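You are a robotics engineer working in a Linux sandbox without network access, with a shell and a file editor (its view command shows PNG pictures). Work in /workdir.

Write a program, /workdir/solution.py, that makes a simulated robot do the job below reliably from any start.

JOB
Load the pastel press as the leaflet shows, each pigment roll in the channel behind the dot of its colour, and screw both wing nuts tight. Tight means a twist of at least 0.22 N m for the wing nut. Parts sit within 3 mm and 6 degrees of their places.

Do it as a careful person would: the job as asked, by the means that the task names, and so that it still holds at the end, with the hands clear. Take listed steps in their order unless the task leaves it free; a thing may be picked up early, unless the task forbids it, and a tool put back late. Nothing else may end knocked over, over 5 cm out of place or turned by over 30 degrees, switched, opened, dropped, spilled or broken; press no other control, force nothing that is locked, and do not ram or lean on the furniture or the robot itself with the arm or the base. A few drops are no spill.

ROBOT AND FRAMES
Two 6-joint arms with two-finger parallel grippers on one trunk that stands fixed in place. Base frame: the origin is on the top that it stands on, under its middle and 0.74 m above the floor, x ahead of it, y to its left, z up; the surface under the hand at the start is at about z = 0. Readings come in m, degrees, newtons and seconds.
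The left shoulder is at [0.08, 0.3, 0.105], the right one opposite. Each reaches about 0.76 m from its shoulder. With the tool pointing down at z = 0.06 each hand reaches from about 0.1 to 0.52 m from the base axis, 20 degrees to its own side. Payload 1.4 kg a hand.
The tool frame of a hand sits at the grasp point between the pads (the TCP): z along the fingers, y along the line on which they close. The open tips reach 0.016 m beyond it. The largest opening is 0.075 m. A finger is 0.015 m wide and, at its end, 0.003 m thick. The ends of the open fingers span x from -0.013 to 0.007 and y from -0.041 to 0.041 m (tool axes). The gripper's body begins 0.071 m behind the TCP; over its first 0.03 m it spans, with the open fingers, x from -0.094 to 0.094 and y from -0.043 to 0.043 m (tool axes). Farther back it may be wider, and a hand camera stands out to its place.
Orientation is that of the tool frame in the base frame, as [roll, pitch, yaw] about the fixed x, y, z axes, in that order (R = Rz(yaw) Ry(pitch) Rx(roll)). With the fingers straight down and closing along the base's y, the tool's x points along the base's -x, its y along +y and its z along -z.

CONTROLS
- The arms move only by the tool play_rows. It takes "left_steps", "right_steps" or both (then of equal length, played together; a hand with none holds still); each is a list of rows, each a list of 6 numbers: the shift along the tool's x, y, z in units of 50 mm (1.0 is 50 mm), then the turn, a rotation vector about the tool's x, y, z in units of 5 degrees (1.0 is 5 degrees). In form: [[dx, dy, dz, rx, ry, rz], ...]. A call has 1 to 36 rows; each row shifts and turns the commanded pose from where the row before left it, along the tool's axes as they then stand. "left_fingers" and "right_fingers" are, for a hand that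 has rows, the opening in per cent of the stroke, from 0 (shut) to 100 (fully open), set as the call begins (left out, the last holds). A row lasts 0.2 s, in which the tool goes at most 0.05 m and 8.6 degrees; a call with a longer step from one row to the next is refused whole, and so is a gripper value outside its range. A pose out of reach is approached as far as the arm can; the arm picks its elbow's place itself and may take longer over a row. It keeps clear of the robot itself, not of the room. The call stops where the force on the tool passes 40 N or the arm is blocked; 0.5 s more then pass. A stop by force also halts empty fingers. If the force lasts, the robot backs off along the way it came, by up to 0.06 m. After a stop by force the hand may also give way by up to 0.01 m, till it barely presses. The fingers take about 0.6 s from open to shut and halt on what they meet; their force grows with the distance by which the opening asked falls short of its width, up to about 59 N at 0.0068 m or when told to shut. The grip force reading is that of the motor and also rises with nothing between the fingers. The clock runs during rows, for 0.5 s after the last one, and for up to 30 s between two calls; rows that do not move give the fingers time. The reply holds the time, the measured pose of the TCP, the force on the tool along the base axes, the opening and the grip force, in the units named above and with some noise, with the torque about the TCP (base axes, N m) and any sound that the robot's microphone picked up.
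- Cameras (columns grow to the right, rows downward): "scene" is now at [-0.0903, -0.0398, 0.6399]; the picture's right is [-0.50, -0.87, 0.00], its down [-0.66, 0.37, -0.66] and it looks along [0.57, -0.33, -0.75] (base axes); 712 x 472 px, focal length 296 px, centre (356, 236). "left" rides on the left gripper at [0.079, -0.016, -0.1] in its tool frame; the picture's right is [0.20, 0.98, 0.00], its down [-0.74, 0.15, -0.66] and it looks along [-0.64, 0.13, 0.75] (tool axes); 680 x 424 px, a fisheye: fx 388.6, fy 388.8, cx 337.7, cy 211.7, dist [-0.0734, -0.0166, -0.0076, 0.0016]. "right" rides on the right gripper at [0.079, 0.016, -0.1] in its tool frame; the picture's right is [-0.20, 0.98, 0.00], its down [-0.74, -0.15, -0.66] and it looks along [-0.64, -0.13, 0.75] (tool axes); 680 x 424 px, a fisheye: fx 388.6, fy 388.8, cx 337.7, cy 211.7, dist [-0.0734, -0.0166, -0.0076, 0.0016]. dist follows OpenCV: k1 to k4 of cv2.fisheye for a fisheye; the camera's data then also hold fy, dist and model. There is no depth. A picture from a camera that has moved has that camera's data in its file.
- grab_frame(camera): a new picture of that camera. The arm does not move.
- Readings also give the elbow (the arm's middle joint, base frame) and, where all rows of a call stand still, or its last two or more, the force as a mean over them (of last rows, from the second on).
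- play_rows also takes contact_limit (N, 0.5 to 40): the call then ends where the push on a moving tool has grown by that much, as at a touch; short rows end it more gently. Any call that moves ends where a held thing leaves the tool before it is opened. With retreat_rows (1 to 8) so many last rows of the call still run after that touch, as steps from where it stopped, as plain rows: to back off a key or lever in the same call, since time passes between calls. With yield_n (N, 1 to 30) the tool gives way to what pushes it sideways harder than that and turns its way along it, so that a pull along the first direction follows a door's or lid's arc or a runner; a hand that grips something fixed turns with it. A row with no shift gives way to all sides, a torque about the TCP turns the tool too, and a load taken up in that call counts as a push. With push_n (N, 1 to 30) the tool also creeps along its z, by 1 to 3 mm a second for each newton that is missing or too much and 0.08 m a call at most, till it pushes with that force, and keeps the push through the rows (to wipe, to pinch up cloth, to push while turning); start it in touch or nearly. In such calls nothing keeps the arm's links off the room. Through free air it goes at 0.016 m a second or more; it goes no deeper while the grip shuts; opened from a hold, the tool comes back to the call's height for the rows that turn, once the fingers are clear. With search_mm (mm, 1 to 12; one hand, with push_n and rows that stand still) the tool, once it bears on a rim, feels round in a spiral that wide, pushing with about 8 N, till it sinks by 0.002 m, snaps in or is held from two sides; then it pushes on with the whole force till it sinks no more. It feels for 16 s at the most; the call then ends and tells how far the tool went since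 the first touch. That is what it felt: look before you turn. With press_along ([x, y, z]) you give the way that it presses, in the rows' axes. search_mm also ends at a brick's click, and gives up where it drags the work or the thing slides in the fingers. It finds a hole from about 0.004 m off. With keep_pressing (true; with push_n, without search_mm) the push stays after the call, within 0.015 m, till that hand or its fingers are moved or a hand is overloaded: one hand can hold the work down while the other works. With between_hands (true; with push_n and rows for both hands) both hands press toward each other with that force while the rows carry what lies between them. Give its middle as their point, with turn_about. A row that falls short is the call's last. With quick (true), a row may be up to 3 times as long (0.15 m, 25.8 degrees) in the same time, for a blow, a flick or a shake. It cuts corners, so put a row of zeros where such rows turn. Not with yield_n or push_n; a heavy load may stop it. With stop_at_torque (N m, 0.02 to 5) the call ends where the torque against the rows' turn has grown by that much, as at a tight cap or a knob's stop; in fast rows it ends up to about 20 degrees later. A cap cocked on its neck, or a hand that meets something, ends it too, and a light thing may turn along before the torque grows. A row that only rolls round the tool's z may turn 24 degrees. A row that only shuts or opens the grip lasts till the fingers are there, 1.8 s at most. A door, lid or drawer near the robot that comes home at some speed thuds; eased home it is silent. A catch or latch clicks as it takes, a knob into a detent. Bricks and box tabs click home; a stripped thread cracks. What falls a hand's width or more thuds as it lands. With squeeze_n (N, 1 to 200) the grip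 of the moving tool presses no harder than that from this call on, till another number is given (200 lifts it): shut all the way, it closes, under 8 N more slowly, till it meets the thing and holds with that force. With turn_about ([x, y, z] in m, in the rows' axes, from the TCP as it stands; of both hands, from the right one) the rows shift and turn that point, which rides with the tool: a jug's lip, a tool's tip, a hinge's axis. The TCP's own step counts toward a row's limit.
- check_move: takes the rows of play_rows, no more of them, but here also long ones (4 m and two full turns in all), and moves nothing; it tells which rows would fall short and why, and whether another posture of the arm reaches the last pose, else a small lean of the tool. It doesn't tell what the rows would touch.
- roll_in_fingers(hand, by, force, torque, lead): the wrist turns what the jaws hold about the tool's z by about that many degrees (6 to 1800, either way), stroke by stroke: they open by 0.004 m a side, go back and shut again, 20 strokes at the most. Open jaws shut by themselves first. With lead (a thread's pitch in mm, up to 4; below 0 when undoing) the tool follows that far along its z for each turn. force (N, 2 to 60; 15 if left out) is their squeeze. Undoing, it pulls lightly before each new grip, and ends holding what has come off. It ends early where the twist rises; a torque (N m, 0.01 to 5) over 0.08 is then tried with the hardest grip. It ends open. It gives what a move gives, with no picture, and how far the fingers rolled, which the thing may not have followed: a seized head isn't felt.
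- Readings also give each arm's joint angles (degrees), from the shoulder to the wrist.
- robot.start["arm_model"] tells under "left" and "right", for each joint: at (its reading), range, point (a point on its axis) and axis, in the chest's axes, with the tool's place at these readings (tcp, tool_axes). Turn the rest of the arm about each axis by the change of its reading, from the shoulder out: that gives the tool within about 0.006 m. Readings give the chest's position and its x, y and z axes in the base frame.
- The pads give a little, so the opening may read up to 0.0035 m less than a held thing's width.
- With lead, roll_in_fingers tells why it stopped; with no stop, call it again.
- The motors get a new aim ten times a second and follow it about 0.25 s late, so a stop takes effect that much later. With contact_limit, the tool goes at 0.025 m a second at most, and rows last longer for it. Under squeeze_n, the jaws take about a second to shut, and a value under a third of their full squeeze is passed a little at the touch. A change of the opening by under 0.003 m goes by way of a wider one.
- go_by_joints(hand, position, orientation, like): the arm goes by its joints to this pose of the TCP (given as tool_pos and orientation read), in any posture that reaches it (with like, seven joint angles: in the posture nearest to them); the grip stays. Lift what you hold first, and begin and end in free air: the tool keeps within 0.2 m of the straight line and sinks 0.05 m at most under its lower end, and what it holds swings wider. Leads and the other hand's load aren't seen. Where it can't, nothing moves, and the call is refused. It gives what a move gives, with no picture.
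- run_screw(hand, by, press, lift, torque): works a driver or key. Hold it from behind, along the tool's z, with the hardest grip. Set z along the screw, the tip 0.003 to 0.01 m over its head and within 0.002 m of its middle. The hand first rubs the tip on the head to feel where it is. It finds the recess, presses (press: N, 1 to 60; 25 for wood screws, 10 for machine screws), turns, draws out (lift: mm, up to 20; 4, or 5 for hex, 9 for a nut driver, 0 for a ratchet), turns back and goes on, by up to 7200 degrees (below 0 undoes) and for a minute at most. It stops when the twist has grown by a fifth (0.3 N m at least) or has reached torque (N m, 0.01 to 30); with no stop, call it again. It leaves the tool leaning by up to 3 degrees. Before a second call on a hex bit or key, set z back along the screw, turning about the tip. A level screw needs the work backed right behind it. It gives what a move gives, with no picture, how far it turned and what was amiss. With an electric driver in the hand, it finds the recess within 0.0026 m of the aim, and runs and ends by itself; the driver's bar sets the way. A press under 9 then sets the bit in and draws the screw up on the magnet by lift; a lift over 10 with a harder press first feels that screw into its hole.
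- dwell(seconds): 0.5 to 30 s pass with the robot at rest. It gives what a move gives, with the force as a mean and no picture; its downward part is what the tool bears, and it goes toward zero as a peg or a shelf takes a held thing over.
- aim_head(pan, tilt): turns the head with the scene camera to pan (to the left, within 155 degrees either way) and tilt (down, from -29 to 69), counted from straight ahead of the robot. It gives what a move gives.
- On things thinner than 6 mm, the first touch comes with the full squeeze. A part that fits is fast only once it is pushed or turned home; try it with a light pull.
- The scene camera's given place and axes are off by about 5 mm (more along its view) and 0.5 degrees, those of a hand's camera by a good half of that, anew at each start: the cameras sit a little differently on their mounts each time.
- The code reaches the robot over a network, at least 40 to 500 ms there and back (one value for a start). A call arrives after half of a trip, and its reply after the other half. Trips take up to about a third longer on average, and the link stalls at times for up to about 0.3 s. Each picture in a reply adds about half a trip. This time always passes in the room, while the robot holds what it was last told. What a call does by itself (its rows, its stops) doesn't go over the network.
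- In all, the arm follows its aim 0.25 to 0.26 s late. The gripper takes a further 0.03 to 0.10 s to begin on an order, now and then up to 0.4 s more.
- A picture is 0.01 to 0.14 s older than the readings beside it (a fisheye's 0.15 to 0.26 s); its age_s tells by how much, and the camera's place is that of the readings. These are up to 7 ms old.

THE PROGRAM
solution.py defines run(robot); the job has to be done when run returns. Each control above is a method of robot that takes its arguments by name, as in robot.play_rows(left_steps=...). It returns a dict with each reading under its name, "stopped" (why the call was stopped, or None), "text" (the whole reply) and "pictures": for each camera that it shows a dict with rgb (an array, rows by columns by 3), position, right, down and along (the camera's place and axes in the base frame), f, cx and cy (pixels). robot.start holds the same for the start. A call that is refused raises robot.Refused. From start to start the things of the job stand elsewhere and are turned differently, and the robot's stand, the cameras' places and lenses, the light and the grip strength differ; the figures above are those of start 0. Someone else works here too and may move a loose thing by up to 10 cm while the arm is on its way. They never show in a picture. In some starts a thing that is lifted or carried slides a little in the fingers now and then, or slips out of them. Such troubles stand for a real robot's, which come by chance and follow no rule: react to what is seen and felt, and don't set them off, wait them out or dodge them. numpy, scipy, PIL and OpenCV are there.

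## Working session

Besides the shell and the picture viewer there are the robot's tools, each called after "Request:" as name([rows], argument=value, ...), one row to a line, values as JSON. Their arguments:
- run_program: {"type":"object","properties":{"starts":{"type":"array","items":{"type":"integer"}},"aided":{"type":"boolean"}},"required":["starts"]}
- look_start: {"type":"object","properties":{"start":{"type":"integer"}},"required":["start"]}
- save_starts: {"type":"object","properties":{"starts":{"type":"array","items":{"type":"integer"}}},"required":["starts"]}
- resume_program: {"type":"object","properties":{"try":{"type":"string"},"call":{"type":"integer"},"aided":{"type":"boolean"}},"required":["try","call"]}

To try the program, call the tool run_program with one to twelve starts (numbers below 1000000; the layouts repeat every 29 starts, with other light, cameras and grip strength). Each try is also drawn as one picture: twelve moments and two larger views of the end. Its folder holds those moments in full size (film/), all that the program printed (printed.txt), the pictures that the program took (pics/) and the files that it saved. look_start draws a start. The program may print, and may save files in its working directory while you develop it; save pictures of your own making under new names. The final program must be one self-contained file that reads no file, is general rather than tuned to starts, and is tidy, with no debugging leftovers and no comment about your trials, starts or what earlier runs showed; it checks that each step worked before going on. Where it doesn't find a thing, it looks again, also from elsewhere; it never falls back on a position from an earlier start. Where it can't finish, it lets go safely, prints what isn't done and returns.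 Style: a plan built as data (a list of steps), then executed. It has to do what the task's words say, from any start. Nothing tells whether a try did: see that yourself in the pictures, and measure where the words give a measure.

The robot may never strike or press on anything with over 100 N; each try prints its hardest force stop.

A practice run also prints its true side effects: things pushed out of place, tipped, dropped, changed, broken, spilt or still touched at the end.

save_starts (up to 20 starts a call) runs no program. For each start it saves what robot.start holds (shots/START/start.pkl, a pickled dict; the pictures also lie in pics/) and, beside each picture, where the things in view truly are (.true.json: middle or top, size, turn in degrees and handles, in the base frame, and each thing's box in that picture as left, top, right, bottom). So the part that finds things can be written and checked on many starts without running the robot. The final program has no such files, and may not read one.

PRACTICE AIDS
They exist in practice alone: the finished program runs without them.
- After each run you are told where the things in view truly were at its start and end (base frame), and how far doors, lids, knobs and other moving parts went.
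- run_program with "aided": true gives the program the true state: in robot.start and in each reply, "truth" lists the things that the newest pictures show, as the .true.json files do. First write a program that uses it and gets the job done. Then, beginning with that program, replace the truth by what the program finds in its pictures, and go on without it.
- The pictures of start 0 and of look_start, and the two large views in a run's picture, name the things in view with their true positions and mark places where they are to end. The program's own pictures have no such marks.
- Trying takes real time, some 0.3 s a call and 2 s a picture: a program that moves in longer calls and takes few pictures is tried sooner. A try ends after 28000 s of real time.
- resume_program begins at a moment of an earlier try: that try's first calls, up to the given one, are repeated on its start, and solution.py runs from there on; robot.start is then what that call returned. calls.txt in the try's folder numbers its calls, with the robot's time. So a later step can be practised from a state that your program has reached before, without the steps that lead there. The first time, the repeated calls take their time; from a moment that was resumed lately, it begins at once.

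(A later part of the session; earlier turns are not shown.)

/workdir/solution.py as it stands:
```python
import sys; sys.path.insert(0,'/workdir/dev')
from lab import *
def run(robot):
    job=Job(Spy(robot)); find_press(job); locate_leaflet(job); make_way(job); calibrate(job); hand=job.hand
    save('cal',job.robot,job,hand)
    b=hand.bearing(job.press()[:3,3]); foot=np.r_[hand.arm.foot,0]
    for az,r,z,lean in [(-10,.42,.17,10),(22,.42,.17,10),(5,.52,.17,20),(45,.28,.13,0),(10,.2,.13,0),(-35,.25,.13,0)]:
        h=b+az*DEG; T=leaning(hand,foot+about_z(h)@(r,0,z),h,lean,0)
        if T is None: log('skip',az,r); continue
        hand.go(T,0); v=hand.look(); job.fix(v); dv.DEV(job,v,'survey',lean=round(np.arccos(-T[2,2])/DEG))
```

View /workdir/v/a.png

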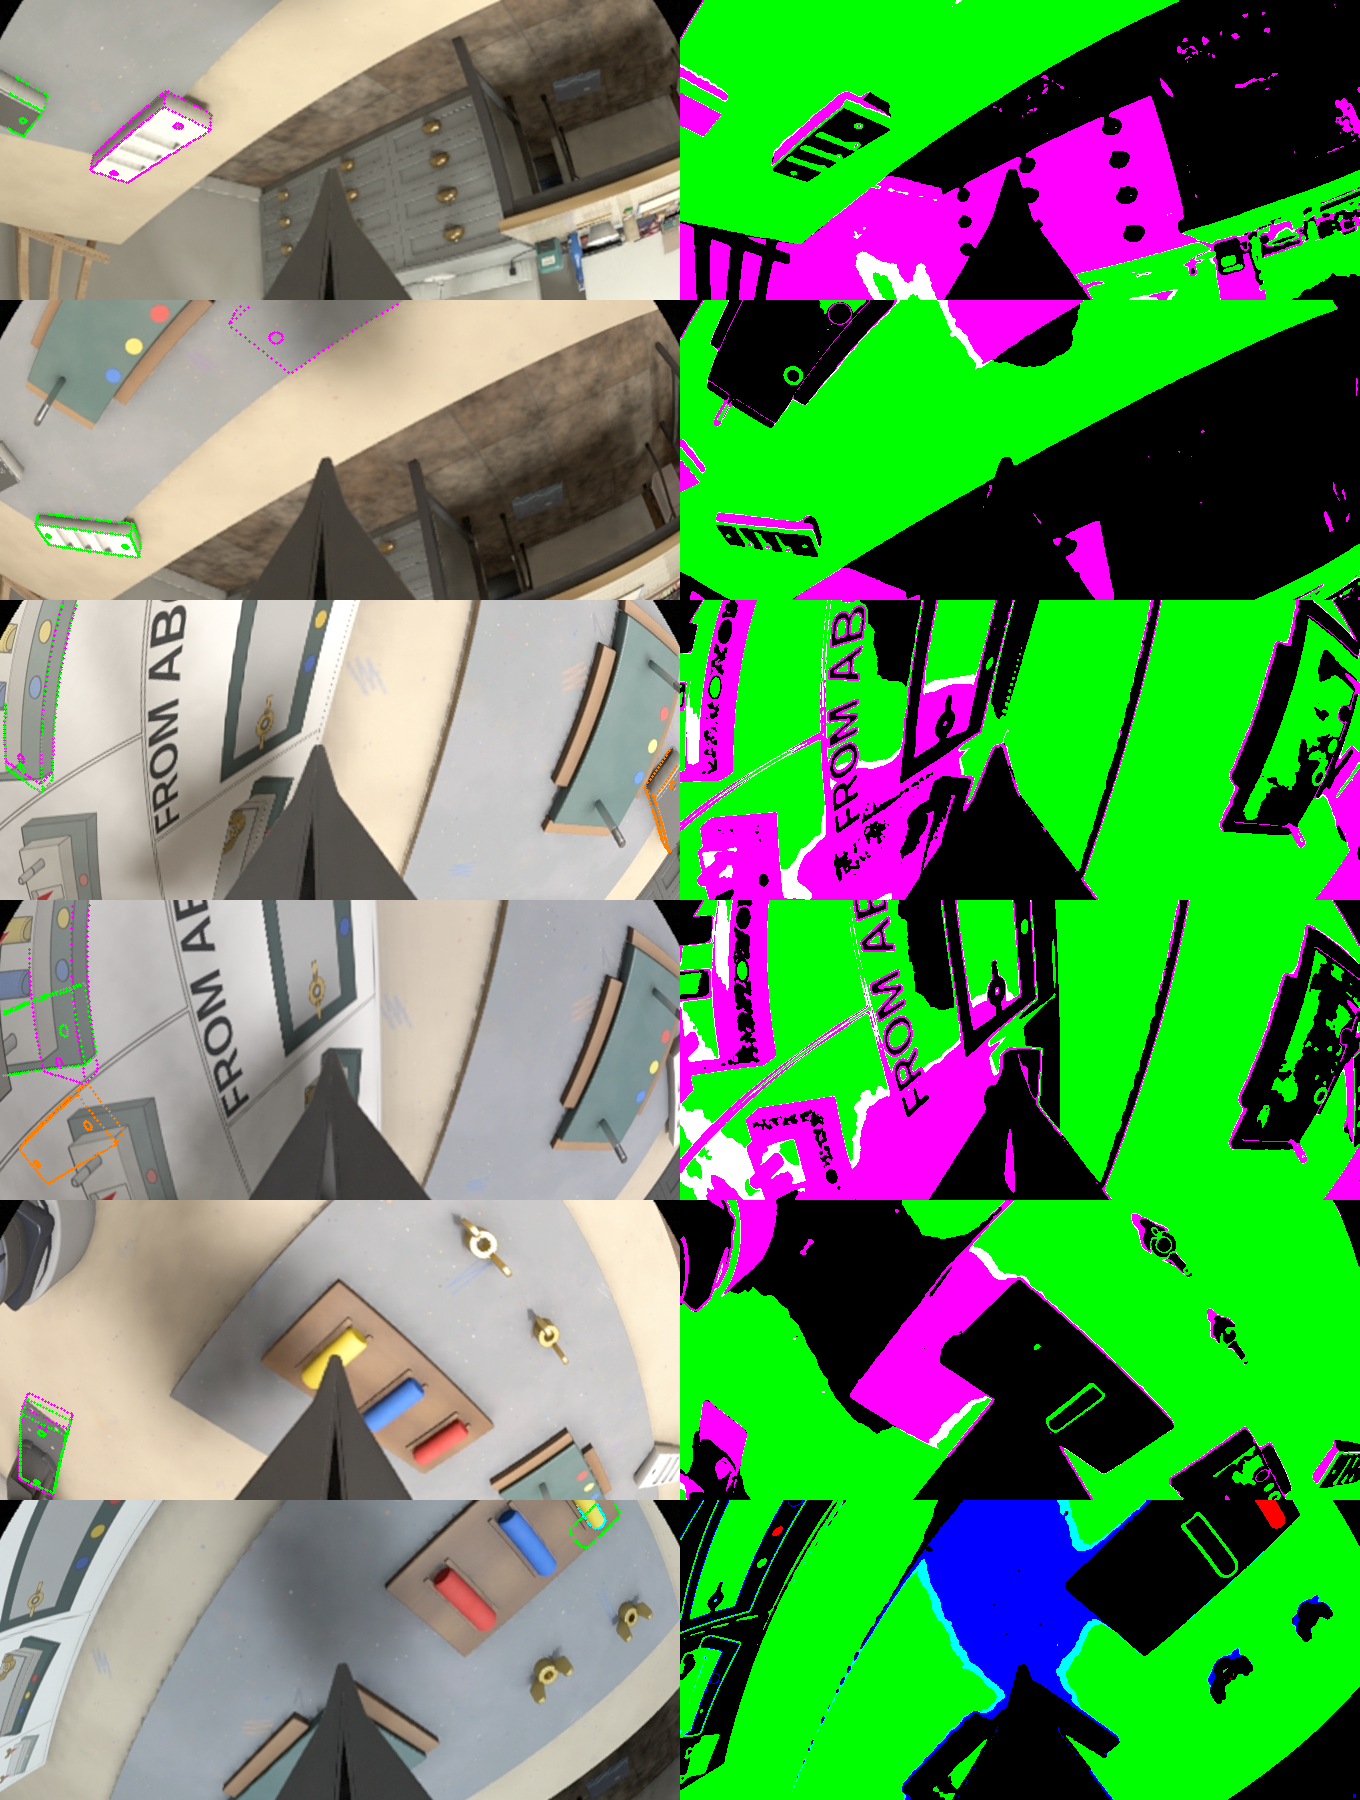

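```bash
cd /workdir; cat runs/012_start37/solution.py; ls runs | tr '\n' ' '; for n in 013 014 015 016 017 018 019; do echo "#### $n"; cat runs/${n}_start37/solution.py | cut -c1-260; done | head -150
```

```text
import sys; sys.path.insert(0,'/workdir/dev')
from lab import *
def run(robot):
    robot,hand=restore('lower',robot); C=hand.calibration
    B=flat_pose(.45,-.257,135*DEG)
    def est(t,dz): return C.press()@inverse(B)@true_place(t,dz)
    M=outward(hand,C.press())@shift(z=.024)
    for colour,x in (('blue',-1),('yellow',0),('red',1)):
        shape=roll_outline(colour); R=outward(hand,est(robot.truth[colour+' pigment roll'][0],0))
        def grasp(R): return tip_pose(yaw_of(R),best_lean(hand,[(R[:3,3]+(0,0,z),yaw_of(R)) for z in (.01,.06)]),R[:3,3],(0,0,.014))
        jmove(hand,raised(grasp(R),.09)); hand.move(raised(grasp(R),.035)); R=find(robot,hand,shape,R,spread([6,6,2],[1,1,5]),'roll')
        hand.move(raised(grasp(R),.015)); R=find(robot,hand,shape,R,spread([2,2,1.5],[1,1,2]),'roll2'); G=grasp(R)
        hand.move(raised(G,.003),step=5*MM); arrive(hand,G,1*MM); status(hand,G,'at roll')
        hand.grip(0,6,squeeze_n=10); status(hand,G,'gripped'); log(hand.reply['right_gripper_force'])
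        held=inverse(hand.tool())@R; held[1,3]=0
        hand.move(raised(hand.tool(),.08)); held=inverse(hand.tool())@find(robot,hand,shape,hand.tool()@held,spread([2,.3,2],[2,.5,2]),'held',300); log('held',six(held))
        def slot(): return outward(hand,C.press()@shift(x*CHANNEL_PITCH,0,.042))
        lean=best_lean(hand,[(slot()[:3,3]+(0,0,z),yaw_of(slot())) for z in (.0,.06)]); log('lean',lean/DEG)
        def at(z): return tip_pose(yaw_of(slot()),lean,slot()[:3,3]+(0,0,z),held[:3,3])
        jmove(hand,at(.06)); v=hand.look(); block(v,M,.018); log('fix',hand.fix(v)); v.blocks=[]; M=find(robot,hand,lower_outline,M,spread([2,2,1],[1,1,1]),'mould',300,v); log(six(inverse(C.press())@M))
        hand.move(at(.016),step=8*MM); v=hand.look(); block(v,M,.018); log('fix',hand.fix(v)); v.blocks=[]; M=find(robot,hand,lower_outline,M,spread([2,2,1],[1,1,1]),'mould',300,v); log(six(inverse(C.press())@M))
        h2=inverse(hand.tool())@find(robot,hand,shape,hand.tool()@held,spread([2,.3,2],[2,.5,2]),'held',300,v); log('held',six(h2)); held=h2
        arrive(hand,at(.009),.7*MM,held[:3,3]); status(hand,at(.009),'above')
        for z in (.003,-.002,-.006): hand.move(at(z),step=2*MM,free=False); status(hand,at(z),f'down {z}')
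        hand.run([hand.joints()],free=False); hand.grip(.06,3,squeeze_n=200); hand.move(raised(hand.tool(),.04),step=8*MM); hand.grip(.075)
        v=hand.look(); block(v,M,.018); log('fix',hand.fix(v)); v.blocks=[]; R=find(robot,hand,shape,slot(),spread([2,2,3],[2,1,2]),'laid',600,v); keep(robot,v,press=C.press())
        hand.move(raised(hand.tool(),.03))
    save('rolls',robot,hand)
    U=outward(hand,est(robot.truth['steel-backed upper mould'][0],.01))
    lean=best_lean(hand,[(apply(U,(-.03,0,z)),yaw_of(U)) for z in (.01,.07)]); log('lean',lean/DEG)
    G=mould_grasp(U,lean,-.03); hand.move(raised(hand.tool(),.03)); jmove(hand,raised(G,.10)); 
    for up in (.10,.06,.03):
        hand.move(raised(mould_grasp(U,lean,-.03),up)); v=hand.look(); U=find(robot,hand,upper_outline,U,spread([5,5,3],[1,1,3]),'upper',1500,v); keep(robot,v,U=U)
    save('upper_hover',robot,hand,U,lean)
002_start1 004_start7 005_start7 006_start1 006_start25 006_start7 007_start37 007_start8 008_start37 008_start8 009_start37 009_start66 009_start7 009_start8 010_start37 011_start37 012_start37 013_start37 014_start37 015_start37 016_start37 017_start37 018_start37 019_start37 020_start11 020_start14 020_start15 020_start16 020_start19 020_start21 021_start119 021_start120 021_start121 021_start125 021_start129 021_start131 021_start133 021_start135 021_start138 021_start142 #### 013
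import sys; sys.path.insert(0,'/workdir/dev')
from lab import *
def run(robot):
    robot,hand,U,lean=restore('upper_hover',robot); C=hand.calibration
    B=flat_pose(.45,-.257,135*DEG)
    def est(t,dz): return C.press()@inverse(B)@true_place(t,dz)
    G=mould_grasp(U,lean,-.03); hand.move(raised(G,.004),step=5*MM); arrive(hand,G,.8*MM); status(hand,G,'at upper')
    hand.grip(0,5); status(hand,G,'gripped'); held=inverse(hand.tool())@U; held[1,3]=0
    hand.load=.15; hand.load_point=apply(held,(0,0,.01)); hand.doubt[6,6]=.1**2
    hand.move(raised(hand.tool(),.085),step=10*MM); status(hand,G,'lifted'); held=inverse(hand.tool())@find(robot,hand,upper_outline,hand.tool()@held,spread([2,1,2],[2,2,1]),'held',600); log('held',six(held))
    def at(x=0,y=0,z=0): return outward(hand,C.press())@flat_pose(x*MM,y*MM,0,STUD_TOP+z*MM)@inverse(held)
    def now(): return six(inverse(outward(hand,C.press()))@hand.tool()@held)
    def peek():
        nonlocal held
        v=hand.look(); new=inverse(hand.tool())@find(robot,hand,upper_outline,hand.tool()@held,spread([1,1,1],[1,1,1]),'held',300,v); log('slip',six(inverse(held)@new)); held=new
        block(v,hand.tool()@held,.02); block(v,C.press()@shift(z=.024),.018); b=C.camera(); log('fix',hand.fix(v),six(inverse(b)@C.camera())); shot(robot,v,[(press_outline,C.press())],'press')
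    W=(1,1,.5,.03,.04,.07)
    jmove(hand,at(0,55,25)); peek(); hand.move(at(0,0,12)); peek(); arrive(hand,at(0,0,3),.6*MM,held[:3,3],W); peek(); hand.settle(at(0,0,2.5),.6*MM,held[:3,3],W,3); log('above',now(),hand.load)
    for z in (-7,-25,-38):
        hand.move(at(z=z),step=3*MM,free=False); log('down',z,now(),hand.force())
    M=hand.tool()@held
    hand.load=0; hand.run([hand.joints()],free=False); log('rest',now(),hand.force()); hand.grip(.075,3); log('open',now(),hand.force())
    hand.doubt[6]=0; hand.doubt[:,6]=0; hand.doubt[:6,:6]+=spread([1]*3,[.3]*3)
    hand.move(raised(hand.tool(),.05)); v=hand.look(); block(v,C.press()@shift(z=.024),.038); log(hand.fix(v)); v.blocks=[]; M=find(robot,hand,upper_outline,M,spread([2,2,2],[2,2,2]),'placed',300,v); log(six(inverse(outward(hand,C.press()))@M))
    save('upper',robot,hand)
    N=outward(hand,est(robot.truth['wing nut'][0],.0125)); N[2,3]=.01; lean=20*DEG
    def grasp(N): return mould_grasp(N,lean,0,2*MM)
    jmove(hand,raised(grasp(N),.09)); hand.move(raised(grasp(N),.045)); N=find(robot,hand,nut_outline,N,spread([6,6,2],[.5,.5,5]),'nut')
    hand.move(raised(grasp(N),.02)); N=find(robot,hand,nut_outline,N,spread([2,2,1.5],[.5,.5,2]),'nut2'); G=grasp(N)
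    hand.move(raised(G,.003),step=5*MM); arrive(hand,G,.7*MM); status(hand,G,'at nut'); N=find(robot,hand,nut_outline,N,spread([1,1,1],[.5,.5,1]),'nut3')
    hand.grip(0,5); status(hand,G,'gripped'); log(hand.reply['right_gripper_force'])
    held=inverse(hand.tool())@N; held[1,3]=0; log('held',six(held))
    hand.move(raised(hand.tool(),.09)); held=inverse(hand.tool())@find(robot,hand,nut_outline,hand.tool()@held,spread([1,.3,1],[2,2,3]),'held',300); log('held',six(held))
    save('nut_held',robot,hand,held)
#### 014
import sys; sys.path.insert(0,'/workdir/dev')
from lab import *
def run(robot):
    robot,hand,held=restore('nut_held',robot); C=hand.calibration
    def stud(): return C.press()@shift(-STUD_X,0,STUD_TOP)
    ax=np.arctan2(*(stud()[:2,3]-hand.arm.foot)[::-1])
    held=pose(about_y(-160*DEG),held[:3,3])
    def at(turn,z,x=0,y=0): return flat_pose(*(stud()[:2,3]+(x*MM,y*MM)),ax+turn*DEG,STUD_TOP+z*MM)@inverse(held)
    def now(): return six(inverse(flat_pose(*stud()[:2,3],ax,STUD_TOP))@hand.tool()@held)
    log([(t,good(hand,at(t,0))) for t in range(-120,121,20)])
    def peek():
        v=hand.look(); N=find(robot,hand,nut_outline,hand.tool()@held,spread([1,.3,1],[1,1,3]),'held',300,v); log('slip',six(inverse(held)@inverse(hand.tool())@N))
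        block(v,C.press()@shift(z=.024),.038); b=C.camera(); log('fix',hand.fix(v),six(inverse(b)@C.camera())); shot(robot,v,[(press_outline,C.press())],'press'); keep(robot,v,press=C.press(),nut=hand.tool()@held)
    jmove(hand,at(0,40)); peek(); jmove(hand,at(70,25)); peek(); hand.move(at(70,8),step=5*MM); peek()
    arrive(hand,at(70,3),.5*MM,held[:3,3]); peek(); hand.settle(at(70,2),.5*MM,held[:3,3],tries=3); log('above',now())
    save('nut_above',robot,hand,held,ax)
    for z in (-2,-5,-9):
        hand.move(at(70,z),step=1.5*MM,free=False); log('down',z,now(),hand.force(),hand.torque())
    peek()
    for t in range(50,-71,-20):
        hand.run([hand.arm.solve(at(t+d,-9))[0] for d in (15,10,5,0)],free=False); log('turn',t,now(),hand.force(),hand.torque())
    peek()
    save('nut_turned',robot,hand,held,ax)
    for z in (0,5,12):
        hand.move(at(-70,z),step=1.5*MM,free=False); log('pull',z,now(),hand.force(),hand.torque())
    peek()
#### 015
import sys; sys.path.insert(0,'/workdir/dev')
from lab import *
def run(robot):
    robot,hand,held,ax=restore('nut_turned',robot); C=hand.calibration
    N=hand.tool()@held; N=flat_pose(*N[:2,3],yaw_of(N),N[2,3])
    hand.run([hand.joints()],free=False); hand.grip(.04,3); hand.move(raised(hand.tool(),.04),step=8*MM)
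    lean=40*DEG
    def see(N):
        v=hand.look(); fits=[search_edges(v,nut_outline,N@flat_pose(0,0,a*DEG),spread([1.5,1.5,1.5],[.5,.5,20]),400,2) for a in (0,45,90,135)]; f=max(fits,key=lambda f:f.score)
        shot(robot,v,[(nut_outline,f.place)],'nut'); keep(robot,v,nut=f.place); t=[t for t in robot.truth['wing nut'] if t['centre'][2]>.05]
        log('nut',robot.n,round(f.share,2),f.count,six(inverse(flat_pose(*(C.press()@shift(-STUD_X))[:2,3],ax))@f.place),[(x['centre'],x['yaw']) for x in t])
        return flat_pose(*f.place[:2,3],yaw_of(f.place),f.place[2,3])
    def tip(N,a,z,r=.015):
        T=pose(pointing(ax,lean)); low=apply(T,[(.0064,0,.0156),(-.0065,0,.0143)])[:,2].min(); mid=apply(T,(0,0,.011))
        return shift(N[0,3]+r*np.cos(a)-mid[0],N[1,3]+r*np.sin(a)-mid[1],N[2,3]+z-low)@T
    jmove(hand,tip(N,0,.04,0),opening=0.); N=see(N)
    for k in range(6):
        a=yaw_of(N)+90*DEG
        hand.move(tip(N,a,.032),step=8*MM); hand.move(tip(N,a,.015),step=4*MM,free=False); status(hand,tip(N,a,.015),'in')
        for quarter in range(4):
            hand.run([hand.arm.solve(tip(N,a-(quarter*4+i+1)*22.5*DEG,.015))[0] for i in range(4)],free=False) if k in (0,3) else None
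            if k in (0,3): status(hand,tip(N,a-(quarter+1)*90*DEG,.015),'  q')
        if k not in (0,3): hand.run([hand.arm.solve(tip(N,a-(i+1)*22.5*DEG,.015))[0] for i in range(16)],free=False); status(hand,tip(N,a,.015),'  round')
        hand.move(raised(hand.tool(),.02),step=5*MM,free=False); hand.move(tip(N,0,.04,0),step=8*MM); N=see(N)
    save('nut_down',robot,hand,N,ax)
#### 016
import sys; sys.path.insert(0,'/workdir/dev')
from lab import *
def run(robot):
    robot,hand,N,ax=restore('nut_down',robot); C=hand.calibration
    lean=35*DEG
    def see(N):
        v=hand.look(); fits=[search_edges(v,nut_outline,N@flat_pose(0,0,a*DEG),spread([1.5,1.5,1.5],[.5,.5,20]),400,2) for a in (0,45,90,135)]; f=max(fits,key=lambda f:f.score)
        shot(robot,v,[(nut_outline,f.place)],'nut'); t=[t for t in robot.truth['wing nut'] if t['centre'][2]>.05]
        log('nut',robot.n,round(f.share,2),f.count,six(inverse(flat_pose(*(C.press()@shift(-STUD_X))[:2,3],ax))@f.place),[(x['centre'],x['yaw']) for x in t])
        return flat_pose(*f.place[:2,3],yaw_of(f.place),f.place[2,3])
    def at(N,h,z=0): return raised(mould_grasp(flat_pose(*N[:2,3],ax+h*DEG,N[2,3]),lean,0,2*MM),z)
    log([(t,bool(good(hand,at(N,t)))) for t in range(-120,121,20)])
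    hand.grip(.055)
    def turn(h0,h1,step,z=0,**kw):
        hs=np.linspace(h0,h1,int(abs(h1-h0)/step+.999)+1)[1:]
        hand.run([hand.arm.solve(at(N,h,z))[0] for h in hs],free=False,**kw)
    tests=[('hub',0),('end',0),('hub',45),('end',20),('hub',-30),('end',-20),('hub',30),('end',30),('hub',0),('end',0),('hub',0),('end',0),('hub',0),('end',0),('hub',0),('end',0),('hub',0),('end',0)]
    for kind,d in tests:
        w=(yaw_of(N)-ax)/DEG; h=wrap(w-d-(90 if kind=='end' else 0),180)
        if h>80 or h<-50: kind='hub' if kind=='end' else 'end'; h=wrap(h+90,180)
        jmove(hand,at(N,h,.03)); hand.move(at(N,h),step=6*MM,free=False); status(hand,at(N,h),f'{kind} {d} h={h:.0f}')
        hand.grip(0,4); status(hand,at(N,h),'   shut')
        if N[2,3]<.0635: save('nut_near',robot,hand,N,ax,h); break
        turn(h,-80,6); status(hand,at(N,-80),f'   turned, expect {wrap(w-(h+80),180):.0f}')
        hand.run([hand.joints()],free=False); hand.grip(.055,2); hand.move(at(N,-80,.03),step=8*MM); N=see(N)
#### 017
import sys; sys.path.insert(0,'/workdir/dev')
from lab import *
def run(robot):
    robot,hand,N,ax,h=restore('nut_near',robot); C=hand.calibration
    lean=35*DEG
    def at(N,h,z=0): return raised(mould_grasp(flat_pose(*N[:2,3],ax+h*DEG,N[2,3]),lean,0,2*MM),z)
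    def lag(h): return -hand.miss(at(N,h),(0,0,0),np.ones(6))[5]/DEG
    def yaw(): hand.look(); return [(x['centre'][2],x['yaw']) for x in robot.truth['wing nut'] if x['centre'][2]>.05]
    def go(h): hand.run([hand.arm.solve(at(N,h))[0]],free=False); log('h',round(h,1),'lag',round(lag(h),2),'T',hand.torque(),hand.force(),hand.opening(),robot.n)
    for stroke in range(6):
        while h>-80 and lag(h)<.9: h-=6; go(h)
        if lag(h)>=.9: break
        hand.run([hand.joints()],free=False); hand.grip(.055,2); hand.move(at(N,h,.03),step=8*MM); h2=h+90
        hand.run([hand.arm.solve(at(N,x,.03))[0] for x in np.linspace(h,h2,13)[1:]]); h=h2; N=raised(N,-.0003); hand.move(at(N,h),step=6*MM,free=False); hand.grip(0,4); log('regrip',yaw())
    save('nut_snug',robot,hand,N,ax,h); log(yaw())
    for k in range(24):
        h-=1.5; go(h)
        if k%3==2: log(yaw())
        if lag(h)>14: break
    hand.run([hand.joints()],free=False); hand.grip(.055,2); log(yaw()); hand.move(raised(hand.tool(),.03),step=8*MM); log(yaw())
#### 018
import sys; sys.path.insert(0,'/workdir/dev')
from lab import *
def run(robot):
    robot,hand,N,ax,h=restore('nut_snug',robot); C=hand.calibration
    lean=35*DEG
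    def at(N,h,z=0): return raised(mould_grasp(flat_pose(*N[:2,3],ax+h*DEG,N[2,3]),lean,0,2*MM),z)
    def lag(h): return -hand.miss(at(N,h),(0,0,0),np.ones(6))[5]/DEG
    def yaw(): hand.look(); return [(x['centre'][2],x['yaw']) for x in robot.truth['wing nut'] if x['centre'][2]>.05]
    def go(h): hand.run([hand.arm.solve(at(N,h))[0]],free=False); log('h',round(h,1),'lag',round(lag(h),2),'T',hand.torque()[2],robot.n)
    for stroke in range(6):
        while h>-72 and lag(h)<2.2: h-=8; go(h)
        if lag(h)>=2.2: break
        hand.run([hand.joints()],free=False); hand.grip(.055,2); hand.move(at(N,h,.03),step=8*MM); h2=h+90
        hand.run([hand.arm.solve(at(N,x,.03))[0] for x in np.linspace(h,h2,13)[1:]]); h=h2; N=raised(N,-.0003); hand.move(at(N,h),step=6*MM,free=False); hand.grip(0,4); log('regrip',yaw())
```

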